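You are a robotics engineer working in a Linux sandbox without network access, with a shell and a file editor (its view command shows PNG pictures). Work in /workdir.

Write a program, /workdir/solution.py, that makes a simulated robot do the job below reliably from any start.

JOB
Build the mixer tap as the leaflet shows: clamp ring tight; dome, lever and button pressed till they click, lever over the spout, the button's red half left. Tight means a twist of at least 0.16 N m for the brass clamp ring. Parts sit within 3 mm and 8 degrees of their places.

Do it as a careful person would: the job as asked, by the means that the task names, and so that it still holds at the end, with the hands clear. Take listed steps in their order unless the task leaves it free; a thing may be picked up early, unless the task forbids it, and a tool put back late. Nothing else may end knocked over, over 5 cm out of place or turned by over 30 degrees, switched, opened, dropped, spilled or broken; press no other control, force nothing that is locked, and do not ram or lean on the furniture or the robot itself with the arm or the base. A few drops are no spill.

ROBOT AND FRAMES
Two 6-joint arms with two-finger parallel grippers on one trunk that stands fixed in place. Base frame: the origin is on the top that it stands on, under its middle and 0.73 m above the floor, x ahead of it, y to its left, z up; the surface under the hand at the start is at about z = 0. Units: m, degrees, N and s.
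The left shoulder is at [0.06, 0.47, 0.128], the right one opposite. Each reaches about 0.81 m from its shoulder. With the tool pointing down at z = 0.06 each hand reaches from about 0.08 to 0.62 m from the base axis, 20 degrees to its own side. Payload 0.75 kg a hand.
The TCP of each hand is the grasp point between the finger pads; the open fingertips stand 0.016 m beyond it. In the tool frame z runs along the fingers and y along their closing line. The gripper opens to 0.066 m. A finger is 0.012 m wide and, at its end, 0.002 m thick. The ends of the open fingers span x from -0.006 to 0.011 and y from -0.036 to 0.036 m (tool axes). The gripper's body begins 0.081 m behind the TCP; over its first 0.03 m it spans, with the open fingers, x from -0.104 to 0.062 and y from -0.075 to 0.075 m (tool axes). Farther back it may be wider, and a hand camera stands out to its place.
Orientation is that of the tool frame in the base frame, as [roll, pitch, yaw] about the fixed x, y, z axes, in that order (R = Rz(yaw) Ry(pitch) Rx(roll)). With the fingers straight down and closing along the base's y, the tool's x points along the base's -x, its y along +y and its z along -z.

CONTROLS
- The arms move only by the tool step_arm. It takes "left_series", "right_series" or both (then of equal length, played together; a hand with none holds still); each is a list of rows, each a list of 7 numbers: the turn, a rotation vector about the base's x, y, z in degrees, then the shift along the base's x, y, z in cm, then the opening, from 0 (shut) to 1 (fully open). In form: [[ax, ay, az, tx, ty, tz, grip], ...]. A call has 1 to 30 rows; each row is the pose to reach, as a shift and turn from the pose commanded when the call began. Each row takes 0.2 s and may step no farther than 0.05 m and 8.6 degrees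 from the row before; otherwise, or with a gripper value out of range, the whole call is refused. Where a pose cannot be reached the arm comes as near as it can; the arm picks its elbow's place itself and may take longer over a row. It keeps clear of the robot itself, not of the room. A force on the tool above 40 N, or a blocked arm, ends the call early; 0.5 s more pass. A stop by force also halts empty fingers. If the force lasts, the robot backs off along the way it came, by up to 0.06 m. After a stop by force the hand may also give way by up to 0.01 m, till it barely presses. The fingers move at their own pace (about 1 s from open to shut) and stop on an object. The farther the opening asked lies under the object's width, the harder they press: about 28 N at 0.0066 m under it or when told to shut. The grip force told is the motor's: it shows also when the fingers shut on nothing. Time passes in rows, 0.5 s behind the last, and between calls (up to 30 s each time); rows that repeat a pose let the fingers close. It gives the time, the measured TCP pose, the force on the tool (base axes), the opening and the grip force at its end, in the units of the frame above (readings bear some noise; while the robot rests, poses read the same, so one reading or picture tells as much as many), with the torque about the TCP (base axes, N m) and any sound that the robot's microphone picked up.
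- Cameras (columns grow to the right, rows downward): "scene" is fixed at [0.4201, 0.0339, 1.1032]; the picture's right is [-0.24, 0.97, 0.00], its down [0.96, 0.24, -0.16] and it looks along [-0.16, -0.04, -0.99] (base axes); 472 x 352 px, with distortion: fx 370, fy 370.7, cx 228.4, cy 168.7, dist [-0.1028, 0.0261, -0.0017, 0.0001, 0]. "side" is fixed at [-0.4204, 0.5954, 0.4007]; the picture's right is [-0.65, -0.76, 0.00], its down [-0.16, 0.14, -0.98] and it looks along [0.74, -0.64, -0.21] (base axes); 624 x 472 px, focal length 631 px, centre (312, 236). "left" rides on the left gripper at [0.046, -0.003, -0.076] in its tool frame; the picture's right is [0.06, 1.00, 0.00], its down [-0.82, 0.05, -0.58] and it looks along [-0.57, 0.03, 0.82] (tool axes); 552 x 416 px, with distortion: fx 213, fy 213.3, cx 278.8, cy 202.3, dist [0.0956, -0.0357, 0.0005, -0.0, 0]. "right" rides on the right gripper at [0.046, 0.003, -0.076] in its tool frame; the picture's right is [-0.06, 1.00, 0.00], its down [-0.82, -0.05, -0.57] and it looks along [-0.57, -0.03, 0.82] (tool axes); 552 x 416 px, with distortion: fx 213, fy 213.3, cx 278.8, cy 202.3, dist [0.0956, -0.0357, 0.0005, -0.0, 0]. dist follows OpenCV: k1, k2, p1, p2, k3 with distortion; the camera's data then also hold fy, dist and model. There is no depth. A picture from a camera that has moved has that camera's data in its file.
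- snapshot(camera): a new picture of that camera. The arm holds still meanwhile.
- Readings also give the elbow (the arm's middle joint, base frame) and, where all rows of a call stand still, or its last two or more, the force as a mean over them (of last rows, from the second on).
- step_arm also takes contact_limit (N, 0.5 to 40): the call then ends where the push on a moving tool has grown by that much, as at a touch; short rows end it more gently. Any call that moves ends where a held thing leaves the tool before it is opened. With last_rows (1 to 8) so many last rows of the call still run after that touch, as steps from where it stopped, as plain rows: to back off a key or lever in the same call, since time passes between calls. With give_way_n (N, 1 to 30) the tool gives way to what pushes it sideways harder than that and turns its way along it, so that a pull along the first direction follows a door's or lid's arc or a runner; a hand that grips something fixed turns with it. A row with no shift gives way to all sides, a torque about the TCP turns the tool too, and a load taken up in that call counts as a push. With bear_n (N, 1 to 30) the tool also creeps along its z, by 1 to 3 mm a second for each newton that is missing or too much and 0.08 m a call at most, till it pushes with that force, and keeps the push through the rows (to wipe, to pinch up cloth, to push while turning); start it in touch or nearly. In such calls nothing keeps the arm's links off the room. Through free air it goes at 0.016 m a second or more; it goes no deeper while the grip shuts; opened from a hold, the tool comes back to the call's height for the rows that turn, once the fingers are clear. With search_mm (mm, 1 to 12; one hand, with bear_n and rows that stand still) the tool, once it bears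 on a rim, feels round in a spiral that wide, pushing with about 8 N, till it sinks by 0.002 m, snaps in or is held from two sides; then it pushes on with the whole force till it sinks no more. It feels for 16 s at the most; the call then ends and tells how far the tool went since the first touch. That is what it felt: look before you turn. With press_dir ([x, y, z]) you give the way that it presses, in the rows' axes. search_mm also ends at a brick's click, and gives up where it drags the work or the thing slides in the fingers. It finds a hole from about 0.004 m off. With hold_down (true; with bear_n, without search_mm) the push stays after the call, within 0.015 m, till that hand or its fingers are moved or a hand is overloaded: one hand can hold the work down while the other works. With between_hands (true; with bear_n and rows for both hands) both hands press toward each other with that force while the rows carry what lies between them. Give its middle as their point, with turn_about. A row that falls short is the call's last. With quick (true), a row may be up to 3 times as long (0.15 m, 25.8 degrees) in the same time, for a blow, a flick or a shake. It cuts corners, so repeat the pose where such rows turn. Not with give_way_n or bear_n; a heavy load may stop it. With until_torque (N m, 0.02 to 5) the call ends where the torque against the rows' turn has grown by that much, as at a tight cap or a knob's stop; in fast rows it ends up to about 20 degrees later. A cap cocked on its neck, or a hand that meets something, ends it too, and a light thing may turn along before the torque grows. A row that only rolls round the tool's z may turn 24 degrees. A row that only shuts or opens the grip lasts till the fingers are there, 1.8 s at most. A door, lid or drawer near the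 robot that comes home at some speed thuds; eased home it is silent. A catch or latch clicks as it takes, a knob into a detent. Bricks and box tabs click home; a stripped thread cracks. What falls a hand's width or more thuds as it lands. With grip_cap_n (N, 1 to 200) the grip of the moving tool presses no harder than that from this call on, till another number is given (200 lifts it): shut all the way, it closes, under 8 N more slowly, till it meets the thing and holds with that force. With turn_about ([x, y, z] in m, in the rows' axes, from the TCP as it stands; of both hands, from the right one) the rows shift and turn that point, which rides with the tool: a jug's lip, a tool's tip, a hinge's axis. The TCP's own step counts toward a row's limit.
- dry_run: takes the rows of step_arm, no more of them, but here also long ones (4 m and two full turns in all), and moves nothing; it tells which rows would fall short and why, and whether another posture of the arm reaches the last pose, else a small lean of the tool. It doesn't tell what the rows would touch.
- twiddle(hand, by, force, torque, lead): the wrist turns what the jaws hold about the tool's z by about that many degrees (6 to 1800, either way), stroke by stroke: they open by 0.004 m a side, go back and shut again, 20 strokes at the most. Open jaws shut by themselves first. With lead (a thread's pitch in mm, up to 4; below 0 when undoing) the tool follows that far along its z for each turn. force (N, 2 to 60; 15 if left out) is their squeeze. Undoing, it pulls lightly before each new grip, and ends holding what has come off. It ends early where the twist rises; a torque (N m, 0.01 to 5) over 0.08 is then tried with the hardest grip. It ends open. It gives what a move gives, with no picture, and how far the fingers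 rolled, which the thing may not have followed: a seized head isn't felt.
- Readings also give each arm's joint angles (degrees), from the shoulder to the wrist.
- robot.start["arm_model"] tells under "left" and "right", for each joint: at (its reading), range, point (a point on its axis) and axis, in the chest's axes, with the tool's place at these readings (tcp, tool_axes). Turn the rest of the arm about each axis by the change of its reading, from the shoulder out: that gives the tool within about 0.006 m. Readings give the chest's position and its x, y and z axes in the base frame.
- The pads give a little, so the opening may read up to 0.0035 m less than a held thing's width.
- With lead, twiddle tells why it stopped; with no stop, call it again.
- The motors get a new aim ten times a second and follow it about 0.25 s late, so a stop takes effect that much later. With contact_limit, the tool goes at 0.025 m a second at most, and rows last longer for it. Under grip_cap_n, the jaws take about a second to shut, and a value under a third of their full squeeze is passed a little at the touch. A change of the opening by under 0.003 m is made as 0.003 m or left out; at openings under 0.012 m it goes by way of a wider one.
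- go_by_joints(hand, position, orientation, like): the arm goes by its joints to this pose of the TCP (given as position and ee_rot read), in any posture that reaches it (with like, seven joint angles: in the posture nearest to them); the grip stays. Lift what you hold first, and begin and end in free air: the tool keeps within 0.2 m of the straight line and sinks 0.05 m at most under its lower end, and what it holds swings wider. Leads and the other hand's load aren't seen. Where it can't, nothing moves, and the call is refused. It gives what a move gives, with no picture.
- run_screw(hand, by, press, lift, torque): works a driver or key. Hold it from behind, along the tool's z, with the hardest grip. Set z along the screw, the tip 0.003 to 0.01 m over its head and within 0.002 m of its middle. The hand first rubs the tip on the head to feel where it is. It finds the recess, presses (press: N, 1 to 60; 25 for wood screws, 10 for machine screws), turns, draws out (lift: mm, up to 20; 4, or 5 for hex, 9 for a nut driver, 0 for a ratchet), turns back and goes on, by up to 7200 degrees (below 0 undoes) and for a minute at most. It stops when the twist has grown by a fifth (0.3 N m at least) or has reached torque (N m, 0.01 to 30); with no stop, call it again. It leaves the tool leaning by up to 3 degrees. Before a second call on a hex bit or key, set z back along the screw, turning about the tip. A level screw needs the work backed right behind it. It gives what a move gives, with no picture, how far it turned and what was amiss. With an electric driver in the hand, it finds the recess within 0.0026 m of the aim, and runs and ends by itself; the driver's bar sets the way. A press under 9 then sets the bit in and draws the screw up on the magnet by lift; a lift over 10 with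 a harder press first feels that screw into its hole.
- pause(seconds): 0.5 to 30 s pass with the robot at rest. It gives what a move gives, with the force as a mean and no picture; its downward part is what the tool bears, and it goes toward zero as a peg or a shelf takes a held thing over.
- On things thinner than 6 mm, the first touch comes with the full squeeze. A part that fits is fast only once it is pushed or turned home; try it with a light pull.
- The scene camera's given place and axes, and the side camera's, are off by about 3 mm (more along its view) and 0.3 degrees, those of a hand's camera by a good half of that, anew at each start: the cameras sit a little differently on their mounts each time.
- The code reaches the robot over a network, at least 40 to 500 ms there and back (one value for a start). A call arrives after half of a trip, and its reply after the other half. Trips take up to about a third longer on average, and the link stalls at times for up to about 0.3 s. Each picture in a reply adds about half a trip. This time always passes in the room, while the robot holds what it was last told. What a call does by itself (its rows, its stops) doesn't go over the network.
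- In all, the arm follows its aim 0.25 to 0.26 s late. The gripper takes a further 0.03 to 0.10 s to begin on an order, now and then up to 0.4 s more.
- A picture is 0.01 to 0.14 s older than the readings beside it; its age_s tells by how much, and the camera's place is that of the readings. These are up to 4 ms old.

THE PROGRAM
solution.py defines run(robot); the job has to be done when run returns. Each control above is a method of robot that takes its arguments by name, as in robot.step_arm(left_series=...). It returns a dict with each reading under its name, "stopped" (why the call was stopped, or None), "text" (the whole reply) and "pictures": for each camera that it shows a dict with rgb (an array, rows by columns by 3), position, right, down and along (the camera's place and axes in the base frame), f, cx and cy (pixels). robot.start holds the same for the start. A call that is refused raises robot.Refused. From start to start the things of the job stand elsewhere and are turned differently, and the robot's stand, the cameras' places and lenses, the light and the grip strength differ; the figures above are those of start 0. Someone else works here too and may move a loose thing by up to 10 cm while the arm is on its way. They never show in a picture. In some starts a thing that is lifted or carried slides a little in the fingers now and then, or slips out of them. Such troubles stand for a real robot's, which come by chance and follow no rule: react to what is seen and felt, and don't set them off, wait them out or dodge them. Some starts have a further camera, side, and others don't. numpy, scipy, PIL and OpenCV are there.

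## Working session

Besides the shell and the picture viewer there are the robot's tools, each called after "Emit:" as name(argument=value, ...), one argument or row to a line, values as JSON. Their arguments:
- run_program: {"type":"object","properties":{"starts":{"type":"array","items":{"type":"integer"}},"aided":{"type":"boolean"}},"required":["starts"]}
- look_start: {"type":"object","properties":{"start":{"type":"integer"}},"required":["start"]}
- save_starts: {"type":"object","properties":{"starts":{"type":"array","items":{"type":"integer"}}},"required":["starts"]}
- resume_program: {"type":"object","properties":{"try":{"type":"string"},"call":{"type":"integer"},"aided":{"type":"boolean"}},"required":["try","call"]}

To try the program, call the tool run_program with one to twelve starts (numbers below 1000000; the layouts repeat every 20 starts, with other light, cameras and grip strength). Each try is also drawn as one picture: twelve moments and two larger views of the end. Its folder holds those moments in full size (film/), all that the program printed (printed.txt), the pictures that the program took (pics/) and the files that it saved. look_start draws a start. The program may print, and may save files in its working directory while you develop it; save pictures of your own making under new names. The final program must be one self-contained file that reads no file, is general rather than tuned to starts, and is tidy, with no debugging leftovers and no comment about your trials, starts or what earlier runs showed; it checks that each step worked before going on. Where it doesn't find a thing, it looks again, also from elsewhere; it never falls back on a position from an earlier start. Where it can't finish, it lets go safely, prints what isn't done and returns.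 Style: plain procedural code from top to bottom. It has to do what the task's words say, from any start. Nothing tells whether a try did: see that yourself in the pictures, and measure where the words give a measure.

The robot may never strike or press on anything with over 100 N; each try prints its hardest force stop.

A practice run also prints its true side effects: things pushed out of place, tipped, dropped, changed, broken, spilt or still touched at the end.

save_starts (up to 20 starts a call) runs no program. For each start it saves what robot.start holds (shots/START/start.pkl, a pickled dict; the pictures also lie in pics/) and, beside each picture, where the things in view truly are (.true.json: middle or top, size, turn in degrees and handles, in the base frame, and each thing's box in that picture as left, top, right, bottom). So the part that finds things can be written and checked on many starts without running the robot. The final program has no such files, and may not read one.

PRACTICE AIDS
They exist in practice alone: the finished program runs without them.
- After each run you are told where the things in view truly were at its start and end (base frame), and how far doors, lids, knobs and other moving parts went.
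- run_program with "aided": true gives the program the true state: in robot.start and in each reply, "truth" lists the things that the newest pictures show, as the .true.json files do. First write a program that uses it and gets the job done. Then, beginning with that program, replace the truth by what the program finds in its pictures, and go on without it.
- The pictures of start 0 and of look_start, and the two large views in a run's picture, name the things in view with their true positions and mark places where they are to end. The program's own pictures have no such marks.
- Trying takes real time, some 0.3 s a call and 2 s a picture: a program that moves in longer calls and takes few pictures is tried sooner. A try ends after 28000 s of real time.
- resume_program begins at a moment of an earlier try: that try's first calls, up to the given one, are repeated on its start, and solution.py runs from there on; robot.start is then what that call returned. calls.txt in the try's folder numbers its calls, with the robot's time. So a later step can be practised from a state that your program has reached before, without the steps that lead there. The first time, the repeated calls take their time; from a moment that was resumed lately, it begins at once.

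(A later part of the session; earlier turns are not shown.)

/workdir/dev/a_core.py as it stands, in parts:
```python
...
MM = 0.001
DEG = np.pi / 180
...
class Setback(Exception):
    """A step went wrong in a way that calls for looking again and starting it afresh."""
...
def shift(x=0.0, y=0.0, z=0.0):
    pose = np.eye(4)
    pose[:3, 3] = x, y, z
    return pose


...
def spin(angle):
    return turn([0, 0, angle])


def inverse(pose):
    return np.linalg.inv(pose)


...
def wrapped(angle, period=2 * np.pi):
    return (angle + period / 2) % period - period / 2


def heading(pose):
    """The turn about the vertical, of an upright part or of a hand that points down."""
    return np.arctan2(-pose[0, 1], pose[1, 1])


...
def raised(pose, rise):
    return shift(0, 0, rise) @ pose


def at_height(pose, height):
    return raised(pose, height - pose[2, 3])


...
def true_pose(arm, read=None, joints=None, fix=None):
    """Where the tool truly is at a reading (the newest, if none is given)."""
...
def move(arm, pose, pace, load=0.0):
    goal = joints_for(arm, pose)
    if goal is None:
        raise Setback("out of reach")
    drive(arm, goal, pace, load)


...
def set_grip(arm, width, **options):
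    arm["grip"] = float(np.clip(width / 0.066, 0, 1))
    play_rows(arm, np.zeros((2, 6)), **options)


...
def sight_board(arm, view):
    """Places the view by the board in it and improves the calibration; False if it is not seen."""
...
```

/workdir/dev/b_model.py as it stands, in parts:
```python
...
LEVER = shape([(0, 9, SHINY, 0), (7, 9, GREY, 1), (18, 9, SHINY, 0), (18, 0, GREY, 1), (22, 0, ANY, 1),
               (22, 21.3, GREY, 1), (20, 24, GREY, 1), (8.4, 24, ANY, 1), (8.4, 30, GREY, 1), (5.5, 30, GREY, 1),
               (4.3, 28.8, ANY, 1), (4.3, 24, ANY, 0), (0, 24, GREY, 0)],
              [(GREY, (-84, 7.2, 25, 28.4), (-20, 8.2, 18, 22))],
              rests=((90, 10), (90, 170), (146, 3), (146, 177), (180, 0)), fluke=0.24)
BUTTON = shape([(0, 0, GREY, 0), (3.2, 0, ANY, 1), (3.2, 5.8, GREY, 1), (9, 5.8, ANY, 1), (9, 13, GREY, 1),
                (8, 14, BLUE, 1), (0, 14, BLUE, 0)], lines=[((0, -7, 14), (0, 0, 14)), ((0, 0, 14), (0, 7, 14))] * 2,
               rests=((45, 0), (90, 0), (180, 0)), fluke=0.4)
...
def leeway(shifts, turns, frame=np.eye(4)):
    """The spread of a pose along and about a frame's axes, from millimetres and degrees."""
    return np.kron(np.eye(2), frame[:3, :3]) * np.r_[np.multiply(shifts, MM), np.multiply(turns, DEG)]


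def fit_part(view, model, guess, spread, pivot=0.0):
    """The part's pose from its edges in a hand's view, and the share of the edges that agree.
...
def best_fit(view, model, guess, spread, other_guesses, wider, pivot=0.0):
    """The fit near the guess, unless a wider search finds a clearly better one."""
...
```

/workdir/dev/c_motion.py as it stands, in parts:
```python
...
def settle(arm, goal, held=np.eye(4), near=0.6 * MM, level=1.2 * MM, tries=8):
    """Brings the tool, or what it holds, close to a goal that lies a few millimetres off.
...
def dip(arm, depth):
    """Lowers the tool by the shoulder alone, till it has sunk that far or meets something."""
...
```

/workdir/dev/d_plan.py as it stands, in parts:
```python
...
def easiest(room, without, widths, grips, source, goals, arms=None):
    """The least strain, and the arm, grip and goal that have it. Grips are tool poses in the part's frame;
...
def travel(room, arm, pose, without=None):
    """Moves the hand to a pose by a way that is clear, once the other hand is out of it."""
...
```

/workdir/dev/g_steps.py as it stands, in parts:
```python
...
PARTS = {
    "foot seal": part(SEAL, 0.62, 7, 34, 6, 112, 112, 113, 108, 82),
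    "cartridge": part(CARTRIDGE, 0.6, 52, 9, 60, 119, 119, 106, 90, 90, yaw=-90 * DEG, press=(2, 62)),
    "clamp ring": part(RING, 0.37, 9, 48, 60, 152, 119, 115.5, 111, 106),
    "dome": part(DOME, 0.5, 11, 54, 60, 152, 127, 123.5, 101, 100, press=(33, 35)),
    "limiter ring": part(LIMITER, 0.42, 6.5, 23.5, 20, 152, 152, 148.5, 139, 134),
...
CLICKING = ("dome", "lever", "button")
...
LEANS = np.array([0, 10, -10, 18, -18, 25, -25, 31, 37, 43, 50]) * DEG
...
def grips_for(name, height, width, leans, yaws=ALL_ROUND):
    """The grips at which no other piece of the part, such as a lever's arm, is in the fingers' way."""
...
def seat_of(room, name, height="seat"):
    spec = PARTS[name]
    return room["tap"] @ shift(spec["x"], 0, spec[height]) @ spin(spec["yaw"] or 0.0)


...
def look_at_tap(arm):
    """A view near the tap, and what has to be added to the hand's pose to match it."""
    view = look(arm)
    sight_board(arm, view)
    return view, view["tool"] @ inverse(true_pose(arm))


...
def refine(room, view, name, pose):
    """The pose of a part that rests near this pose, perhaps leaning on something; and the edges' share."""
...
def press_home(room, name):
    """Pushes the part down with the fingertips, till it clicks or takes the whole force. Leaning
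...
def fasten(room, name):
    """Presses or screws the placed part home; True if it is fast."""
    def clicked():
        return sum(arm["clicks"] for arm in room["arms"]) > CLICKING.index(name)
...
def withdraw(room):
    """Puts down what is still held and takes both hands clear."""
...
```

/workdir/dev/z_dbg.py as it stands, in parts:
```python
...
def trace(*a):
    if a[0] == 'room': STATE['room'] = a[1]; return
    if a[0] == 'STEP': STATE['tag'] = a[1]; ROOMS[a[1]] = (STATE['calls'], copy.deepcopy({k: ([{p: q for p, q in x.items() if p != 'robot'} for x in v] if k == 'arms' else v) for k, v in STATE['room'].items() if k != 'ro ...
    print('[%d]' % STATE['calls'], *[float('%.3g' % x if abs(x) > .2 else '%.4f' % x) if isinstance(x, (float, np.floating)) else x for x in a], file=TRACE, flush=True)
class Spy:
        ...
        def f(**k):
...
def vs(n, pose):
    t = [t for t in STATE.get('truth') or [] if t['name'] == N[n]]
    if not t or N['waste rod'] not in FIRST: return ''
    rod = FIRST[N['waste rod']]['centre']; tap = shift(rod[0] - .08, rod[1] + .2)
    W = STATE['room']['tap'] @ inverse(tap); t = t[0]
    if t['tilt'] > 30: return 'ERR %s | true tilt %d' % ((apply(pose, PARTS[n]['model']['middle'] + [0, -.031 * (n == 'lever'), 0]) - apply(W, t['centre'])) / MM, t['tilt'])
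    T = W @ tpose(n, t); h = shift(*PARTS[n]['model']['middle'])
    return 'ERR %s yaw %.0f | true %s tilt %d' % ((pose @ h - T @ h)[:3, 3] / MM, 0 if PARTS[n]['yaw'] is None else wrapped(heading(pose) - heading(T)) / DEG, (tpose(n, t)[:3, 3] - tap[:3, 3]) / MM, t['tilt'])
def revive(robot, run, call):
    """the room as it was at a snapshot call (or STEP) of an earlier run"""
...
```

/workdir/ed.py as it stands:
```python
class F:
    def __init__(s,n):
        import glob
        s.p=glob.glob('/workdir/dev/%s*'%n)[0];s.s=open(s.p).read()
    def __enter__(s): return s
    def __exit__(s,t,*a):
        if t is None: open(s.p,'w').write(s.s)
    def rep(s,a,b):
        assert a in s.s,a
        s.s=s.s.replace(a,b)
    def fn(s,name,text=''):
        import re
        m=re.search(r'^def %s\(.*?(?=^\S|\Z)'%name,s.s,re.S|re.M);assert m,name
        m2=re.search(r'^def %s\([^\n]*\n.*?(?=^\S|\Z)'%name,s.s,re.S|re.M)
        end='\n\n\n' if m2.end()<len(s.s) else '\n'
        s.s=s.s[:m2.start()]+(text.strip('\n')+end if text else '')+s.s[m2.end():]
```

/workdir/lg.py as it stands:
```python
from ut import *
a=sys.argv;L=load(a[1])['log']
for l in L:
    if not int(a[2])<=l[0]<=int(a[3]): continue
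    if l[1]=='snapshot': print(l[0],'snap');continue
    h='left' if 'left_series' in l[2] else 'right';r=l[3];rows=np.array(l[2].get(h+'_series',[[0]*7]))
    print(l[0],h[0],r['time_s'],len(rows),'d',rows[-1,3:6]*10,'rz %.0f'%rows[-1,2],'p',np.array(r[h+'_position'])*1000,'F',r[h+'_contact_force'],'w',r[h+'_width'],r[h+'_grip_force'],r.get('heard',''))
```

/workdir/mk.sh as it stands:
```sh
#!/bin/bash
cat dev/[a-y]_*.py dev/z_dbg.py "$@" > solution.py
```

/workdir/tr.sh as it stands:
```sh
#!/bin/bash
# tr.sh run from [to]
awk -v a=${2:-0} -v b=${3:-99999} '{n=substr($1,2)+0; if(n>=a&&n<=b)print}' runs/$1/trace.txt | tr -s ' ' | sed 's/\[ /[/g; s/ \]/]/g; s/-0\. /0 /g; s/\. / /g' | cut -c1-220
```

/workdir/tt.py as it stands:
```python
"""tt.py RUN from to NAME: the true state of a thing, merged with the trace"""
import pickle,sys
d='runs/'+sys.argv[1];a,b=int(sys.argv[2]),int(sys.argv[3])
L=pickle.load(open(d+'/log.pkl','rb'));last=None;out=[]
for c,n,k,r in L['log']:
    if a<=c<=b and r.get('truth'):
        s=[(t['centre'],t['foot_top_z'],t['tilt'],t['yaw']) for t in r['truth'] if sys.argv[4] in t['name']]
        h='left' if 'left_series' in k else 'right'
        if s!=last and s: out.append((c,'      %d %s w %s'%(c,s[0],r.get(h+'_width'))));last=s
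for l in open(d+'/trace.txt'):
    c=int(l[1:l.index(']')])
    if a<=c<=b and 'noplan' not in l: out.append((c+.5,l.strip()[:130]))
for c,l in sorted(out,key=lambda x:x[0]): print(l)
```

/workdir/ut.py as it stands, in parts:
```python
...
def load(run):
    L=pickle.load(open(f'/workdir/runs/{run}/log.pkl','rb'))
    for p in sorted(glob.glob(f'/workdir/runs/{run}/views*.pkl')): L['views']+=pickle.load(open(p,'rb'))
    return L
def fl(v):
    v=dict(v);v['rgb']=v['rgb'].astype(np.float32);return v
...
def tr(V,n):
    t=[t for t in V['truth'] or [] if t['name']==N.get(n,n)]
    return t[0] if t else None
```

Emit:
resume_program(
  try="043_start266",
  call=593,
  aided=true,
)

```text
start 266: the program ran to its end; ended at 1089 s after 48 calls; force stops 0; side effects: none; picture: runs/044_start266/film.png
truly, at the start (base frame, m): rubber foot seal middle [0.238, 0.424, 0.004], turned 43.0 degrees; tap cartridge middle [0.252, 0.278, 0.031], turned 7.0 degrees; red limiter ring middle [0.23, 0.216, 0.005], turned 20.0 degrees; pop-up waste rod middle [0.265, -0.15, 0.049], turned -90.0 degrees; brass clamp ring middle [0.316, 0.007, 0.01], turned -116.0 degrees; chrome dome middle [-0.082, -0.077, 0.018], turned 41.0 degrees; tap lever middle [0.204, -0.343, 0.015], turned 42.0 degrees; hot and cold button middle [0.072, -0.226, 0.007], turned -122.0 degrees; mixer tap leaflet middle [0.481, 0.087, 0.133], turned -90.0 degrees
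truly, at the end (base frame, m): rubber foot seal middle [0.185, 0.05, 0.086], turned -16.0 degrees; tap cartridge middle [0.186, 0.051, 0.121], turned -96.0 degrees; red limiter ring middle [0.185, 0.051, 0.138], turned -6.0 degrees; pop-up waste rod middle [0.265, -0.15, 0.049], turned -90.0 degrees; brass clamp ring middle [0.185, 0.05, 0.116], turned -140.0 degrees; chrome dome middle [0.185, 0.05, 0.118], turned 36.0 degrees; tap lever middle [0.154, 0.056, 0.15], turned -99.0 degrees; hot and cold button middle [0.185, 0.051, 0.166], turned -89.0 degrees; mixer tap leaflet middle [0.481, 0.087, 0.133], turned -90.0 degrees
seen -12.4 [([0.186, 0.05, 0.166], -78.0, 0), ([0.155, 0.052, 0.15], -94.0, 0)] [1, 1]
gripped 0.0165 [([0.185, 0.05, 0.167], -78.0, 0), ([0.154, 0.052, 0.15], -94.0, 0)] [1, 1]
turned 0.02 [([0.185, 0.05, 0.167], -81.0, 0), ([0.154, 0.054, 0.15], -97.0, 0)] [1, 1]
turned 0.04 [([0.185, 0.05, 0.167], -84.0, 0), ([0.154, 0.055, 0.15], -99.0, 0)] [1, 1]
turned 0.02 [([0.184, 0.051, 0.167], -86.0, 0), ([0.154, 0.056, 0.15], -99.0, 0)] [1, 1]
turned 0.00 [([0.185, 0.051, 0.166], -89.0, 0), ([0.154, 0.056, 0.15], -99.0, 0)] [1, 1]
open [([0.185, 0.051, 0.166], -89.0, 0), ([0.154, 0.056, 0.15], -99.0, 0)] [1, 1]
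seen -0.6 [([0.185, 0.051, 0.166], -89.0, 0), ([0.154, 0.056, 0.15], -99.0, 0)] [1, 1]
gripped 0.0165 [([0.185, 0.051, 0.167], -89.0, 0), ([0.154, 0.056, 0.15], -99.0, 0)] [1, 1]
turned 0.00 [([0.185, 0.051, 0.167], -89.0, 0), ([0.154, 0.056, 0.15], -99.0, 0)] [1, 1]
turned 0.04 [([0.185, 0.051, 0.167], -89.0, 0), ([0.154, 0.056, 0.15], -99.0, 0)] [1, 1]
turned 0.06 [([0.185, 0.051, 0.167], -89.0, 0), ([0.154, 0.056, 0.15], -99.0, 0)] [1, 1]
turned 0.04 [([0.185, 0.051, 0.167], -89.0, 0), ([0.154, 0.056, 0.15], -99.0, 0)] [1, 1]
open [([0.185, 0.051, 0.166], -89.0, 0), ([0.154, 0.056, 0.15], -99.0, 0)] [1, 1]
```

```bash
cd /workdir && sed -n 60,164p dev/b_model.py
```

```text
                   (12.1, 31.2, GREY, 0), (12.1, 43.4, GREY, 1), (0, 43.4, GREY, 0)],
                  [(GREY, (-4.5, 4.5, 43.4, 62), (4.5, 4.5, 43.4, 62)), (BLUE, (17.3, 3, 0, 20), (20.5, 3, 0, 20))],
                  rests=((90, -45),))
RING = shape([(22, 0, BRASS, 1), (24, 0, BRASS, 1), (24, 19.5, BRASS, 1), (12.5, 20, BRASS, 1),
              (13.2, 16, BRASS, 0), (22, 16, BRASS, 1)], rests=((90, 0), (180, 0)), hole=DARK)
DOME = shape([(25, 0, GREY, 1), (27, 0, ANY, 1), (27, 28, GREY, 1), (20.8, 35, GREY, 1),
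              (14.7, 35, SHINY, 1), (14.7, 33, GREY, 0), (25, 27, SHINY, 1)], rests=((90, 0), (180, 0)), hole=DARK)
LIMITER = shape([(6.9, 0, RED, 1), (11.8, 0, RED, 1), (11.8, 9, RED, 1), (6.9, 9, RED, 1)], fluke=0.32)
LEVER = shape([(0, 9, SHINY, 0), (7, 9, GREY, 1), (18, 9, SHINY, 0), (18, 0, GREY, 1), (22, 0, ANY, 1),
               (22, 21.3, GREY, 1), (20, 24, GREY, 1), (8.4, 24, ANY, 1), (8.4, 30, GREY, 1), (5.5, 30, GREY, 1),
               (4.3, 28.8, ANY, 1), (4.3, 24, ANY, 0), (0, 24, GREY, 0)],
              [(GREY, (-84, 7.2, 25, 28.4), (-20, 8.2, 18, 22))],
              rests=((90, 10), (90, 170), (146, 3), (146, 177), (180, 0)), fluke=0.24)
BUTTON = shape([(0, 0, GREY, 0), (3.2, 0, ANY, 1), (3.2, 5.8, GREY, 1), (9, 5.8, ANY, 1), (9, 13, GREY, 1),
                (8, 14, BLUE, 1), (0, 14, BLUE, 0)], lines=[((0, -7, 14), (0, 0, 14)), ((0, 0, 14), (0, 7, 14))] * 2,
               rests=((45, 0), (90, 0), (180, 0)), fluke=0.4)
BUTTON["colours"][(BUTTON["colours"] == BLUE) & (BUTTON["faces"][..., 0].mean(1) < 0)] = RED
ROD = shape([(0, 0, GREY, 0), (3, 0, ANY, 1), (3, 72, ANY, 0), (7, 76, ANY, 0), (7, 89, SHINY, 1),
             (5.8, 90, SHINY, 1), (0, 90, GREY, 0)], rests=((87, 0),), fluke=0.36)


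def hidden_by(model, eye, points):
    """Which points the part hides from eye; all in the part's frame."""
    ways = eye - points
    ways /= np.linalg.norm(ways, axis=1)[:, None]
    probes = points[:, None] + np.geomspace(0.8 * MM, 0.09, 36)[:, None] * ways[:, None]
    x, y, z = np.moveaxis(probes, -1, 0)
    rows, columns = np.rint(z * 4000).astype(int), np.rint(np.hypot(x, y) * 4000).astype(int)
    inside = (rows > 0) & model["solid"][np.clip(rows, 0, 479), np.minimum(columns, 139)]
    for slab in model["slabs"]:
        half, foot, top = (np.interp(y, slab[:, 0], slab[:, k], left=0, right=0) for k in (1, 2, 3))
        inside |= (np.abs(x) < half - 0.1 * MM) & (z > foot + 0.1 * MM) & (z < top - 0.1 * MM)
    return inside.any(1)


def visible_edges(view, model, pose):
    """Points and tangents, in the part's frame, of the edges that the view shows."""
    eye = apply(inverse(pose), view["pose"][:3, 3])
    edges = [model["edges"]]
    for radius, foot, top in model["walls"]:
        if np.hypot(*eye[:2]) > 1.2 * radius:
            for sign in (-1, 1):
                angle = np.arctan2(eye[1], eye[0]) + sign * np.arccos(radius / np.hypot(*eye[:2]))
                x, y = radius * np.cos(angle), radius * np.sin(angle)
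                edges.append(segment((x, y, foot), (x, y, top), 2 + int((top - foot) / (3 * MM))))
    edges = np.vstack(edges)
    edges = edges[~hidden_by(model, eye, edges[:, :3])]
    points = apply(pose, edges[:, :3])
    beyond = apply(inverse(view["tool"]), points)[:, 2] > FINGERTIP
    hidden = beyond & behind_fingers(view, project(view, points))
    for other, place in view.get("in the way", []):
        hidden |= hidden_by(other, apply(inverse(place), view["pose"][:3, 3]), apply(inverse(place), points))
    return edges[~hidden, :3], edges[~hidden, 3:]


def edge_strength(view, pixels, normals, reach):
    offsets, colour = profiles(view["rgb"], pixels, normals, reach + 2)
    slope = ndimage.gaussian_filter1d(colour, 1.5, 1, order=1)
    strength = np.linalg.norm(slope, axis=2) / np.sqrt((colour.mean(2) + 20) / 100)
    return offsets[4:-4], np.nan_to_num(strength[:, 4:-4])


def leeway(shifts, turns, frame=np.eye(4)):
    """The spread of a pose along and about a frame's axes, from millimetres and degrees."""
    return np.kron(np.eye(2), frame[:3, :3]) * np.r_[np.multiply(shifts, MM), np.multiply(turns, DEG)]


def fit_part(view, model, guess, spread, pivot=0.0):
    """The part's pose from its edges in a hand's view, and the share of the edges that agree.

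    spread is that of the guess, whose turns are about the point at height pivot on the axis."""
    about = shift(0, 0, pivot)
    pose, prior, share = guess, np.linalg.inv(spread @ spread.T), 0.0
    for reach in (20, 8, 3, 2):
        points, tangents = visible_edges(view, model, pose)
        if len(points) < 12:
            return guess, 0.0
        pixels, normals = edge_normals(view, apply(pose, points), tangents @ pose[:3, :3].T)
        slopes = np.stack([((project(view, apply(nudged(pose @ about, step) @ inverse(about), points)) - pixels)
                            * normals).sum(1) / 1e-6 for step in 1e-6 * np.eye(6)], 1)
        offsets, strength = edge_strength(view, pixels, normals, reach)
        so_far = difference(pose @ about, guess @ about)
        if reach > 3:
            broad = ndimage.gaussian_filter1d(np.sqrt(np.minimum(strength, 16)), reach / 8, 1)
            tries = np.random.default_rng(0).normal(size=(3000, 6)) @ spread.T * reach / 18
            index = np.clip(np.rint((tries @ slopes.T - offsets[0]) * 2), 0, len(offsets) - 1).astype(int)
            oddness = ((tries + so_far) @ prior * (tries + so_far)).sum(1)
            step = tries[(broad[np.arange(len(points)), index].mean(1) - 0.015 * oddness).argmax()]
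        else:
            errors, height = peaks(offsets, strength * np.exp(-0.25 * (offsets / reach) ** 2))
            seen = height > 1.5
            step, _, left = robust_step(slopes[seen], errors[seen], 1.2, reach, prior, so_far)
            share = (np.abs(left) < 0.8).sum() / max(12, (strength.max(1) > 0).sum())
        pose = nudged(pose @ about, step) @ inverse(about)
    return pose, share


def best_fit(view, model, guess, spread, other_guesses, wider, pivot=0.0):
    """The fit near the guess, unless a wider search finds a clearly better one."""
    def merit(found):
        pose, share = found
        return share + likeness(view, model, pose, margin=False)[0][0]
    near = fit_part(view, model, guess, spread, pivot)
    far = max((fit_part(view, model, other, wider, pivot) for other in other_guesses), key=merit, default=near)
    return far if merit(far) > merit(near) + model["fluke"] else near
```

```bash
cd /workdir && cat > t34.py <<'EOF'
"""the lever's turn with the button on it"""
from ut import *
import time
for d in sorted(glob.glob('runs/04[34]_*')):
    L=load(d[5:]);out=[]
    for V in L['views']:
        if V['tag']!='button' or 'arm' not in V or V['arm']['held']: continue
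        b,l=tr(V,'button'),tr(V,'lever')
        if not b or not l or not .16<b['centre'][2]<.17: continue
        arm=V['arm'];view=fl(V['view']);sight_board(arm,view);room=dict(tap=arm['tap'])
        seat=seat_of(room,'lever');view['in the way']=[(BUTTON,seat_of(room,'button'))]
        res=[]
        for off in (-9,0,9):
            s=seat@spin((l['yaw']+90+off)*DEG)
            pose,share=best_fit(view,LEVER,s,leeway((.8,.8,.5),(.5,.5,3)),[s@spin(a*DEG) for a in (-8,-4,4,8)],leeway((.8,.8,.5),(.5,.5,3)),0.015)
            res.append('%.1f(%.2f)'%(heading(pose)/DEG-heading(arm['tap'])/DEG-l['yaw'],share))
        out.append('%d: %s'%(V['call'],' '.join(res)))
    print(d[5:],*out[:5],sep=' | ')
EOF
python3 t34.py
```

```text
043_start263 | 396: -1.1(0.69) -1.0(0.69) -0.8(0.68) | 402: 0.7(0.64) 0.8(0.67) 1.2(0.66)
043_start264 | 502: -0.6(0.58) 0.2(0.57) 0.3(0.59) | 506: -0.6(0.64) 0.1(0.60) 0.2(0.61)
043_start265 | 384: -1.3(0.62) -1.2(0.62) -1.1(0.62) | 388: -1.3(0.56) -1.2(0.56) 7.8(0.52)
043_start266 | 569: -1.0(0.64) -0.9(0.65) -0.7(0.64) | 575: -0.5(0.61) -0.3(0.60) 0.1(0.61)
043_start267 | 458: -0.9(0.65) -0.8(0.64) -0.8(0.65) | 462: -0.9(0.68) -0.8(0.68) -0.7(0.68)
043_start268 | 577: 0.1(0.62) 0.1(0.62) 0.2(0.62) | 581: 0.3(0.58) 0.4(0.60) 0.5(0.60)
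043_start269 | 449: -0.6(0.63) -0.5(0.63) -0.4(0.64) | 451: -0.7(0.56) -0.6(0.59) -0.3(0.57) | 455: -0.8(0.61) -0.5(0.61) -0.4(0.61) | 462: -1.1(0.62) -0.5(0.64) 4.3(0.56) | 494: -1.6(0.64) -1.5(0.63) -1.5(0.64)
043_start270 | 440: -1.0(0.64) -0.9(0.63) -0.7(0.63) | 444: -1.0(0.67) -0.9(0.68) -0.9(0.66)
043_start271 | 408: -0.3(0.59) 1.1(0.60) 1.5(0.59) | 412: -0.2(0.54) 1.2(0.57) 1.3(0.58)
043_start272 | 388: -1.0(0.66) -0.9(0.65) -0.7(0.65) | 392: -0.6(0.57) -0.6(0.59) -0.5(0.59)
043_start273 | 621: 0.2(0.66) 0.2(0.66) 0.3(0.65) | 625: 0.8(0.59) 0.9(0.58) 1.0(0.58)
043_start274 | 515: -0.8(0.71) -0.7(0.72) -0.6(0.72) | 519: -1.0(0.63) -0.9(0.62) -0.8(0.63)
044_start266 | 3: -0.3(0.62) -0.3(0.60) -0.3(0.60) | 5: -0.5(0.60) -0.4(0.59) 1.3(0.60) | 16: -0.1(0.61) 0.1(0.62) 0.1(0.63) | 18: -0.8(0.63) -0.7(0.60) 1.3(0.61) | 20: -0.8(0.63) -0.8(0.64) -0.3(0.61)
```

```bash
cd /workdir && cat > /tmp/e2.py <<'EOF'
from ed import F
with F('g_') as f:
    f.rep('''    settle(arm, raised(touch, 0.003), level=2 * MM)
    dip(arm, 0.008)
''', '''    settle(arm, raised(touch, 0.005), level=2 * MM)
    dip(arm, 0.01)
''')
    f.rep('''def screw_down(room):''', '''def straighten(room):
    """True if the button and the lever sit straight. Else it turns the button to both ends of the lever's
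    play, where it slips round in the lever, and back to the middle, which brings the lever along."""
    spec, seat, button = PARTS["button"], seat_of(room, "button"), room["places"]["button"]
    grips, opening = grips_for("button", spec["pad"], spec["width"], LEANS), spec["width"] + 0.02
    _, arm, grip, _ = easiest(room, "button", opening, grips, None, [(seat, 0.03)])
    if arm is None:
        raise Setback("no hand can get at it")
    arm["grip"] = opening / 0.066
    travel(room, arm, raised(seat @ grip, 0.03))
    view, offset = look_at_tap(arm)
    button = room["places"]["button"] = refine(room, view, "button", at_height(button, spec["seat"]))[0]
    view["in the way"] = [(BUTTON, button)]
    levers = [fit_part(view, LEVER, seat_of(room, "lever") @ spin(yaw), leeway((0.8, 0.8, 0.5), (0.5, 0.5, 3)))
              for yaw in np.linspace(-LEVER_PLAY, LEVER_PLAY, 5)]
    turns = [wrapped(heading(pose) - heading(seat)) for pose in (button, max(levers, key=lambda one: one[1])[0])]
    trace("turns", np.array(turns) / DEG, vs("button", button), vs("lever", max(levers, key=lambda one: one[1])[0]))
    if np.ptp([0, *turns]) < min(4.5 + room["times"]["button", "turned"] / 2, 7) * DEG:
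        return True
    room["times"]["button", "turned"] += 1
    axis = shift(*(inverse(offset) @ button)[:3, 3])
    move(arm, raised(axis @ spin(heading(seat)) @ grip, 0.006), 0.01)
    settle(arm, axis @ spin(heading(seat)) @ grip, near=0.9 * MM)
    set_grip(arm, 0, grip_cap_n=spec["squeeze"])
    grip = inverse(axis @ spin(turns[0])) @ true_pose(arm)
    for yaw in (LEVER_PLAY, 0, -LEVER_PLAY, 0):
        move(arm, axis @ spin(yaw) @ grip, 0.005)
    set_grip(arm, opening)
    move(arm, raised(true_pose(arm), 0.03), 0.012)
    return False


def screw_down(room):''')
    f.rep('''    slack = min(3.5 + room["times"][name, "taken"] / 2, 6) if name == "button" else 12   # the others are keyed
''', '')
    f.rep('''< slack * DEG))''', '''< 12 * DEG))''')
    f.rep('''        press_home(room, name)
        return clicked()
    return True
''', '''        press_home(room, name)
    if name == "button" and clicked():
        return any(straighten(room) for _ in range(3)) and clicked()
    return name not in CLICKING or clicked()
''')
    f.rep('''RELEASE = 0.011''', '''LEVER_PLAY = 9 * DEG   # how far the lever can turn to either side, with the cartridge
RELEASE = 0.011''')
EOF
PYTHONPATH=. python3 /tmp/e2.py && cat > x7.py <<'EOF'
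def main(robot):
    room = revive(robot, '043_start266', 593)
    name = 'button'; spec = PARTS[name]
    left, right = room['arms']; left['parked'] = False; right['parked'] = True; left['held'] = right['held'] = None
    left['grip'] = 0.004 / 0.066; left['clicks'] = 2; right['clicks'] = 1
    move(left, raised(true_pose(left), 0.022), 0.012)
    room['places'][name] = seat_of(room, name)
    print(fasten(room, name))
    withdraw(room)
EOF
./mk.sh x7.py
```

```text
(no output)
```

Emit:
resume_program(
  try="043_start266",
  call=593,
  aided=true,
)

```text
start 266: the program ran to its end; ended at 1068 s after 22 calls; force stops 0; side effects: none; picture: runs/045_start266/film.png
truly, at the start (base frame, m): rubber foot seal middle [0.238, 0.424, 0.004], turned 43.0 degrees; tap cartridge middle [0.252, 0.278, 0.031], turned 7.0 degrees; red limiter ring middle [0.23, 0.216, 0.005], turned 20.0 degrees; pop-up waste rod middle [0.265, -0.15, 0.049], turned -90.0 degrees; brass clamp ring middle [0.316, 0.007, 0.01], turned -116.0 degrees; chrome dome middle [-0.082, -0.077, 0.018], turned 41.0 degrees; tap lever middle [0.204, -0.343, 0.015], turned 42.0 degrees; hot and cold button middle [0.072, -0.226, 0.007], turned -122.0 degrees; mixer tap leaflet middle [0.481, 0.087, 0.133], turned -90.0 degrees
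truly, at the end (base frame, m): pop-up waste rod middle [0.265, -0.15, 0.049], turned -90.0 degrees; chrome dome middle [0.185, 0.05, 0.118], turned 36.0 degrees; tap lever middle [0.154, 0.05, 0.15], turned -91.0 degrees; hot and cold button middle [0.185, 0.05, 0.166], turned -90.0 degrees; mixer tap leaflet middle [0.481, 0.087, 0.133], turned -90.0 degrees
True
```

```bash
cd /workdir && ./tr.sh 045_start266; python3 lg.py 045_start266 1 22 | cut -c1-150; for s in 268 269 273; do n=$(grep "STEP button" runs/043_start$s/trace.txt | tr -d '[]' | cut -d' ' -f1); m=$(grep "STEP waste" runs/043_start$s/trace.txt | tr -d '[]' | cut -d' ' -f1); echo == $s; ./tr.sh 043_start$s $n $m | grep -v "noplan\|guide\|\] sight\|\] held" | cut -c1-150; done
```

```text
[1] plan left 0.477 lean 0.0 yaws None -74.5
[3] turns [11.6 -4.9] ERR [-0.1 -1 0.1] yaw -0 | true [1 0 159.] tilt 0 ERR [-0.3 -0.5 0.5] yaw -1 | true [0.9 -0.2 135.] tilt 0
[17] plan left 0.477 lean 0.0 yaws None -74.5
[19] turns [-0.5 -0.1] ERR [0.6 -1.1 0.] yaw -1 | true [0 0 159.] tilt 0 ERR [0.5 -0.2 0.3] yaw 1 | true [0 -0.5 135.] tilt 0
1 l 1035.6 3 d [ 0.3 -1.1 26.9] rz -0 p [179.6  45.7 216.3] F [-1.2, 3.1, -1.1] w 0.0031 0.0 
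2 l 1037.5 1 d [  2.2   1.3 -11.3] rz 1 p [180.5  45.9 208.2] F [-0.8, 0.8, 1.4] w 0.0381 0.2 
3 snap
4 l 1039.8 3 d [  1.6  -0.3 -23. ] rz 0 p [182.4  46.1 184. ] F [0.6, -1.6, 2.0] w 0.0381 0.1 
5 l 1040.8 1 d [-2.4 -1.4 -4.4] rz -1 p [181.6  45.7 179.9] F [0.2, 1.2, 0.3] w 0.0381 0.0 
6 l 1042.3 2 d [-0.1  0.3  9.1] rz 0 p [180.7  45.2 180. ] F [1.2, -2.7, -0.1] w 0.0381 0.1 
7 l 1043.3 1 d [1.5 0.5 0.5] rz -0 p [181.2  45.4 180. ] F [-0.2, 0.6, -0.3] w 0.0381 0.0 
8 l 1044.5 1 d [0.1 0.2 0.5] rz -0 p [181.2  45.4 180. ] F [-0.7, 0.5, -1.0] w 0.0381 0.1 
9 l 1045.5 1 d [0.  0.1 0.5] rz -0 p [182.3  44.8 181.6] F [1.7, -3.6, 0.0] w 0.0381 0.0 
10 l 1046.5 1 d [-1.6  1.   0. ] rz -0 p [181.9  45.  180.9] F [1.8, -4.4, -0.5] w 0.0381 0.0 
11 l 1048.2 2 d [0. 0. 0.] rz 0 p [181.4  45.5 180.9] F [1.2, -3.4, -0.4] w 0.0163 33.5 
12 l 1049.3 1 d [-0.  0.  0.] rz -3 p [181.3  46.1 181. ] F [1.9, -4.3, 0.6] w 0.0163 32.6 
13 l 1050.6 2 d [ 0.7 -1.3 -0. ] rz -9 p [180.9  46.1 181. ] F [-0.1, -0.9, 0.5] w 0.0163 33.4 
14 l 1052.0 2 d [-0.4 -0.  -0. ] rz -9 p [180.6  46.  181.1] F [0.1, -0.1, 0.2] w 0.0163 32.4 
15 l 1053.3 2 d [ 1.1 -3.5 -5.3] rz 9 p [180.8  44.9 181.3] F [-1.2, 5.0, 0.2] w 0.0163 32.8 
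16 l 1054.9 2 d [0. 0. 0.] rz 0 p [181.6  44.1 182.8] F [-0.8, 3.5, -1.1] w 0.0384 0.1 
17 l 1056.5 3 d [-0.4  1.4 30.5] rz -0 p [181.5  44.2 211.6] F [-0.6, 2.4, -1.8] w 0.0384 0.1 
18 l 1058.1 2 d [-1.4  4.7  3.2] rz 12 p [181.6  46.3 209.9] F [1.2, -3.9, 0.5] w 0.0384 0.1 
19 snap
20 l 1060.4 3 d [ 1.6 -1.1 -2.5] rz -0 p [181.8  46.4 209.9] F [0.0, -2.1, 0.5] w 0.0384 0.0 
21 l 1066.3 25 d [148.2 388.9  53.6] rz 68 p [334.6 433.9 267.8] F [2.9, -0.3, 0.2] w 0.066 0.1 
22 r 1067.4 1 d [  4.6   1.2 -10.4] rz -0 p [ 324.7 -450.9  263.9] F [0.3, -0.7, 1.5] w 0.066 0.1 
== 268
[403] STEP button
[405] lead 0.207 [301.5 -112 0.]
[405] plan right 0.4 lean 0.0 yaws None 60.0
[407] inspect button 0: 1.45 ERR [0.2 -0.1 -0.] yaw 0 | true [-28 -212 0.] tilt 0
[407] plan left 12.9 lean 25.0 yaws 81.2 -135.0
[407] plan left 0.49 lean 0.0 yaws None -60.2
[407] plan right 1.9 lean 0.0 yaws 21.2 75.0
[409] SETBACK button it has moved
[411] plan right 0.0486 lean 0.0 yaws None -15.0
[413] inspect button 
[415] lead 0.1326 [283.8 -41 0.]
[415] lead 0.605 [279 -46.3 9.]
[415] plan right 0.4 lean 0.0 yaws None 60.0
[417] inspect button 90: 1.39 90: 1.25 180: 1.20 90: 1.16 90: 1.02 ERR [-0.9 -0.1 -0.] | true tilt 90
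[417] plan right 0.048 lean 0.0 yaws None 135.0
[419] inspect button 90: 2.59 180: 2.44 90: 2.18 90: 1.93 45: 1.54 ERR [-0.7 0.3 -0.] | true tilt 90
[419] plan right 3.09 lean 44.0 yaws None 120.0
[419] plan right 0.901 lean 90.0 yaws -64.6 85.4
[444] plan right 0.0 lean 0.0 yaws None 30.0
[446] inspect button 180: 1.25 90: 1.24 90: 1.12 90: 1.11 45: 0.94 ERR [3.6 -2.4 -2.] | true tilt 90
[446] plan right 0.0519 lean 0.0 yaws None 105.0
[448] inspect button 180: 2.18 90: 2.05 90: 1.97 90: 1.89 45: 1.61 ERR [3 -1.5 -2.] | true tilt 90
[448] plan right 4.4 lean 147.0 yaws 75.0 45.0
[460] plan right 7.27 lean 146.0 yaws None -44.5
[468] plan right 0.0002 lean 0.0 yaws None 30.0
[470] inspect button 180: 1.35 90: 1.29 90: 1.23 90: 1.15 90: 1.14 ERR [-0.1 0.6 -0.] | true tilt 180
[470] plan right 0.046 lean 0.0 yaws None 105.0
[472] inspect button 180: 2.90 90: 2.47 90: 2.43 90: 2.12 90: 2.09 ERR [-1 0.2 0.] | true tilt 180
[472] plan right 4.38 lean 147.0 yaws 30.0 60.0
[482] plan right 6.18 lean 147.0 yaws None 120.0
[490] plan right 0.0002 lean 0.0 yaws None 30.0
[492] inspect button 90: 1.54 180: 1.19 90: 1.19 90: 1.08 90: 1.06 ERR [-1.1 -1 -0.] | true tilt 90
[492] plan right 0.0468 lean 0.0 yaws None 105.0
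[494] inspect button 90: 2.74 180: 2.21 90: 2.11 90: 2.05 90: 1.96 ERR [-0.2 -0.2 -0.] | true tilt 90
[494] plan right 7.06 lean 50.0 yaws 121.0 120.0
[508] plan right 3.95 lean 49.6 yaws None 120.0
[515] plan right 0.0002 lean 0.0 yaws None 30.0
[517] inspect button 0: 1.52 45: 0.96 45: 0.95 45: 0.88 45: 0.82 ERR [0.4 -0.4 -0.] yaw 1 | true [66 -340 0.] tilt 0
[517] plan right 5.05 lean 31.0 yaws 175.0 59.8
[517] plan left 0.49 lean 0.0 yaws None -60.2
[517] plan right 0.0447 lean 0.0 yaws 25.3 90.0
[541] plan right 0.0002 lean 0.0 yaws None 75.0
[543] inspect button 0: 1.47 45: 0.92 45: 0.81 ERR [0.4 0 -0.] yaw -1 | true [-184 -101 0.] tilt 0
[543] plan left 0.6 lean 0.0 yaws -151.0 29.8
[572] dip 0.1632 7.2
[573] sunk 0.1632
[575] plan left 0.0003 lean 0.0 yaws None -60.0
[577] on tap 0.835 0.77 [0.1 -0.2 3.4 0 0.2 4.8] ERR [0.2 -0.2 1.4] yaw -0 | true [0 0 161.] tilt 0
[577] plan left 0.0005 lean 0.0 yaws -60.0 -60.0
[587] >> step_arm heard: snap
[588] pressed 0.1604 3
[589] STEP waste rod
[589] plan right 0.4 lean 0.0 yaws None 45.0
== 269
[406] STEP button
[406] plan right 0.0001 lean 0.0 yaws None 60.0
[409] inspect button 0: 1.51 45: 0.89 45: 0.87 45: 0.84 ERR [0.2 -0.7 -0.] yaw -1 | true [126 -41 0.] tilt 0
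[409] plan right 0.644 lean 10.0 yaws -45.4 121.0
[444] dip 0.162 4.3
[445] sunk 0.1618
[447] plan right 0.287 lean 15.0 yaws None 75.0
[449] on tap 0.837 0.675 [0 0.4 2.3 -0.4 -0.2 -71.7] ERR [0 -0.6 0.3] yaw -1 | true [0 1 161.] tilt 0
[449] plan right 0.809 lean 10.0 yaws 49.4 121.0
[475] dip 0.1646 7.0
[489] dip 0.1611 3.3
[490] sunk 0.1611
[492] plan right 0.287 lean 15.0 yaws None 75.0
[494] on tap 0.856 0.825 [-0.6 0.2 1.5 -0.1 0.1 -4.2] ERR [0.4 0.3 -0.5] yaw -0 | true [-1 0 161.] tilt 0
[494] plan right 0.255 lean 10.0 yaws 75.0 75.0
[508] >> step_arm heard: pop
[509] >> step_arm heard: snap, snap
[510] pressed 0.1595 3
[511] STEP waste rod
[511] plan right 0.0001 lean 0.0 yaws None 45.0
== 273
[471] STEP button
[473] lead 0.1992 [493.9 12.1 0.]
[473] plan right 0.834 lean 18.0 yaws None 45.0
[475] inspect button 0: 1.61 ERR [1.5 0.6 0.] yaw -2 | true [123 -38 0.] tilt 0
[475] plan left 3.83 lean 18.0 yaws -59.2 15.3
[514] dip 0.1636 4.8
[526] dip 0.1634 5.6
[528] sunk 0.1657
[529] >> step_arm heard: thud
[530] plan left 0.287 lean 15.0 yaws None -60.0
[532] on tap 0.202 0.465 [0.5 0.3 -1 -0.1 0 -0.] ERR [-143.9 57.5 156.] | true tilt 90
[532] on tap 0.202 0.465 [0.5 0.3 -1 -0.1 0 -0.] ERR [-143.9 57.5 156.] | true tilt 90
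[532] on tap 0.202 0.465 [0.5 0.3 -1 -0.1 0 -0.] ERR [-143.9 57.5 156.] | true tilt 90
[532] plan left 0.419 lean 15.0 yaws None 180.0
[535] on tap 0.109 0.443 [0.3 0 0.1 0 0 0.] ERR [-144 57.2 157.1] | true tilt 90
[535] on tap 0.109 0.443 [0.3 0 0.1 0 0 0.] ERR [-144 57.2 157.1] | true tilt 90
[535] on tap 0.109 0.443 [0.3 0 0.1 0 0 0.] ERR [-144 57.2 157.1] | true tilt 90
[535] plan left 1.68 lean 35.0 yaws None 15.0
[537] inspect button 
[539] lead 0.1635 [517.9 -4.4 0.]
[539] plan right 0.907 lean 18.0 yaws None 45.0
[541] inspect button 90: 1.41 45: 0.92 45: 0.85 ERR [1.1 0.9 -0.] | true tilt 90
[541] plan left 1.98 lean 18.0 yaws None -45.0
[544] inspect button 90: 2.94 45: 1.86 45: 1.75 ERR [0.4 0 -0.1] | true tilt 90
[544] plan left 3.11 lean 44.0 yaws None -120.0
[544] plan left 3.11 lean 44.0 yaws None -120.0
[544] plan right 12.9 lean 75.0 yaws 174.0 53.9
[544] plan left 3.11 lean 44.0 yaws None -120.0
[544] plan right 12.9 lean 75.0 yaws 174.0 53.9
[565] plan right 0.0001 lean 0.0 yaws None 75.0
[567] inspect button 90: 1.16 180: 1.16 90: 1.15 90: 1.13 90: 1.12 ERR [3.7 -0.5 -0.] | true tilt 90
[567] plan right 0.0472 lean 0.0 yaws None -0.0
[569] inspect button 90: 2.48 90: 2.29 90: 2.27 90: 2.22 180: 2.22 ERR [1.7 -0.1 -0.] | true tilt 90
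[569] plan right 7.05 lean 50.0 yaws 61.9 -30.0
[581] plan right 4.58 lean 50.1 yaws None -29.6
[587] plan right 0.0001 lean 0.0 yaws None 45.0
[589] inspect button 0: 1.45 45: 0.90 45: 0.86 ERR [2.1 -0.6 -0.] yaw -0 | true [-82 -298 0.] tilt 0
[589] plan right 4.12 lean 31.0 yaws -41.1 60.3
[615] dip 0.1608 1.5
[616] sunk 0.1608
[618] plan left 0.687 lean 15.0 yaws None -60.0
[621] on tap 0.841 0.623 [0.7 -0.2 1.4 0.4 0.2 -3.8] ERR [0.7 -1.3 -0.6] yaw 0 | true [0 1 161.] tilt 0
[621] plan left 0.52 lean 10.0 yaws -60.0 -60.0
[632] >> step_arm heard: snap
[634] pressed 0.1636 3
[635] STEP waste rod
[635] plan right 0.4 lean 0.0 yaws None 45.0
```

```bash
cd /workdir && python3 tt.py 043_start269 420 446 button | cut -c1-150; python3 tt.py 043_start273 505 530 button | cut -c1-150; python3 lg.py 043_start273 518 530 | cut -c1-130
```

```text
      420 ([0.361, -0.041, 0.007], [0.0, 0.014], 0, 104.0) w None
[420] sight 0.849 0.684 ERR [-0.1 -0.5  0.2] yaw 0 | true [126. -41.   0.] tilt 0
      421 ([0.36, -0.042, 0.007], [0.0, 0.014], 0, 103.0) w 0.0166
      422 ([0.358, -0.044, 0.048], [0.041, 0.055], 0, 104.0) w 0.0166
[423] held 0.667 [-0.2  0.2 -1.7 -0.4 -0.3 -0. ] ERR [-0.6  0.2  1.6] yaw 0 | true [123. -44.  41.] tilt 0
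      424 ([0.36, -0.04, 0.189], [0.18, 0.198], 9, 104.0) w 0.0166
      425 ([0.235, 0.001, 0.192], [0.185, 0.199], 1, -90.0) w 0.0166
[426] held 0.638 [-0.1 -0.2 -1.8  0.1 -0.3 -6.5] ERR [ 0.2 -0.8  1.4] yaw -6 | true [  0.   1. 185.] tilt 1
      427 ([0.234, 0.001, 0.182], [0.175, 0.189], 1, -84.0) w 0.0166
      428 ([0.236, -0.002, 0.178], [0.171, 0.186], 1, -84.0) w 0.0166
      429 ([0.235, 0.001, 0.178], [0.171, 0.185], 1, -84.0) w 0.0166
[430] held 0.667 [ 0.  -0.1  0.1  0.1 -0.1 71.5] ERR [-0.4 -0.8  1.8] yaw 66 | true [  0.   1. 171.] tilt 1
[430] guide 0.676 [-1.3 -0.3] ERR [-0.6 -0.4  0.1] yaw -1 | true [  0.   0. 135.] tilt 0
      431 ([0.238, 0.002, 0.176], [0.169, 0.184], 2, -95.0) w 0.0166
      432 ([0.239, 0.0, 0.173], [0.165, 0.181], 4, -106.0) w 0.0166
      433 ([0.236, 0.0, 0.172], [0.163, 0.18], 7, -117.0) w 0.0166
      434 ([0.236, 0.0, 0.17], [0.162, 0.179], 8, -129.0) w 0.0166
      435 ([0.236, 0.001, 0.169], [0.16, 0.178], 9, -140.0) w 0.0166
      436 ([0.237, 0.001, 0.173], [0.164, 0.182], 11, -151.0) w 0.0166
      437 ([0.236, 0.0, 0.173], [0.164, 0.182], 11, -155.0) w 0.0166
      438 ([0.235, -0.002, 0.173], [0.164, 0.182], 12, -156.0) w 0.0166
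      439 ([0.235, -0.001, 0.173], [0.164, 0.183], 12, -156.0) w 0.0166
      440 ([0.235, 0.0, 0.17], [0.161, 0.18], 12, -156.0) w 0.0166
      442 ([0.236, 0.0, 0.169], [0.159, 0.178], 12, -156.0) w 0.0166
      443 ([0.236, 0.001, 0.168], [0.159, 0.178], 13, -156.0) w 0.0166
[444] held 0.6 [  0.4  -0.5  -1.  -13.5  -2.  -60.2] ERR [ 0.3 -1.1  0.4] yaw 3 | true [  1.    1.  161.5] tilt 13
[444] dip 0.162 4.3
[445] sunk 0.1618
      446 ([0.235, 0.001, 0.168], [0.161, 0.175], 0, -161.0) w 0.0286
      505 ([0.384, 0.05, 0.175], [0.168, 0.182], 1, -89.0) w 0.0164
      506 ([0.384, 0.049, 0.174], [0.166, 0.181], 1, -89.0) w 0.0164
      507 ([0.384, 0.049, 0.173], [0.166, 0.18], 1, -89.0) w 0.0164
      508 ([0.384, 0.048, 0.172], [0.165, 0.18], 1, -89.0) w 0.0164
      509 ([0.384, 0.049, 0.171], [0.164, 0.179], 1, -88.0) w 0.0164
      510 ([0.384, 0.049, 0.171], [0.164, 0.179], 1, -89.0) w 0.0164
      511 ([0.385, 0.049, 0.171], [0.164, 0.179], 1, -88.0) w 0.0164
      513 ([0.385, 0.048, 0.171], [0.164, 0.179], 1, -88.0) w 0.0164
[514] held 0.635 [-0.1  0.2 -0.4 -0.1  0.4 -0.9] ERR [ 0.6  0.9 -1.1] yaw -2 | true [  0.   -2.  164.5] tilt 1
[514] dip 0.1636 4.8
      515 ([0.384, 0.052, 0.172], [0.165, 0.179], 2, -88.0) w 0.0164
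      516 ([0.383, 0.05, 0.172], [0.164, 0.179], 2, -89.0) w 0.0164
      517 ([0.385, 0.05, 0.177], [0.169, 0.184], 1, -88.0) w 0.0164
[518] held 0.654 [-0.   0.2 -0.5 -0.1  0.3 -0.2] ERR [ 0.5  0.4 -0.7] yaw -1 | true [  0.   -0.  169.5] tilt 1
[518] guide 0.654 [0.2 0.3] ERR [ 0.3 -0.1  0.1] yaw -0 | true [ -0.    0.5 135. ] tilt 0
      519 ([0.385, 0.05, 0.177], [0.17, 0.184], 1, -88.0) w 0.0164
      520 ([0.386, 0.05, 0.176], [0.169, 0.183], 1, -88.0) w 0.0164
      522 ([0.386, 0.05, 0.174], [0.167, 0.181], 1, -88.0) w 0.0164
      523 ([0.386, 0.049, 0.171], [0.164, 0.178], 1, -88.0) w 0.0164
[526] held 0.635 [-0.1  0.2 -0.4 -0.2  0.3 -0.5] ERR [ 0.9  1.  -0.9] yaw -1 | true [  1.  -1. 164.] tilt 1
[526] dip 0.1634 5.6
      527 ([0.386, 0.049, 0.171], [0.163, 0.178], 1, -88.0) w 0.0164
      528 ([0.392, 0.052, 0.174], [0.166, 0.181], 3, -88.0) w 0.0164
[528] sunk 0.1657
      529 ([0.534, 0.046, 0.01], [-0.003, 0.023], 94, -92.0) w 0.0285
[529]    >> step_arm  heard: thud
      530 ([0.529, -0.005, 0.009], [-0.001, 0.019], 90, 85.0) w 0.0285
[530] plan left 0.287 lean 15.0 yaws None -60.0
518 snap
519 l 697.9 8 d [  1.1  -1.8 -14.1] rz 0 p [383.9  45.  195.3] F [-2.9, 4.7, -0.5] w 0.0164 33.7 
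520 l 698.9 2 d [ 0.1 -0.2 -2. ] rz -0 p [384.4  44.6 194.5] F [1.0, -1.4, 0.5] w 0.0164 32.8 
521 l 699.8 2 d [ 0.1 -0.2 -2. ] rz 0 p [384.4  44.7 194.5] F [-0.4, -0.3, 0.0] w 0.0164 33.3 
522 l 700.8 2 d [ 0.1 -0.2 -2. ] rz 0 p [384.3  44.6 192. ] F [-0.4, 1.0, 0.0] w 0.0164 32.8 
523 l 701.8 2 d [ 0.1 -0.2 -2. ] rz 0 p [384.7  44.3 189.2] F [-1.0, 2.5, 0.1] w 0.0164 32.8 
524 l 702.7 2 d [ 0.2 -0.3 -2.5] rz -0 p [384.7  44.3 189.1] F [-2.1, 3.4, 2.7] w 0.0164 32.8 
525 l 703.5 1 d [ 0.1 -0.1 -1.4] rz -0 p [384.8  44.2 189.1] F [-1.4, 1.6, 5.6] w 0.0164 33.6 
526 snap
527 l 704.8 3 d [-0.4  0.7  6.2] rz -0 p [384.9  44.2 189. ] F [0.1, -0.4, 6.1] w 0.0164 32.7 
528 l 706.0 3 d [ 6.5  2.7 11.4] rz 0 p [390.4  46.4 191.4] F [0.6, -2.0, 0.0] w 0.0164 33.2 
529 l 707.1 2 d [0. 0. 0.] rz 0 p [391.2  47.  191.5] F [0.9, -3.0, 0.7] w 0.0285 0.0 thud
530 l 708.1 2 d [ 1.  -0.1 18. ] rz -0 p [391.7  47.5 219. ] F [-2.8, 5.6, -1.6] w 0.0285 0.0 
```

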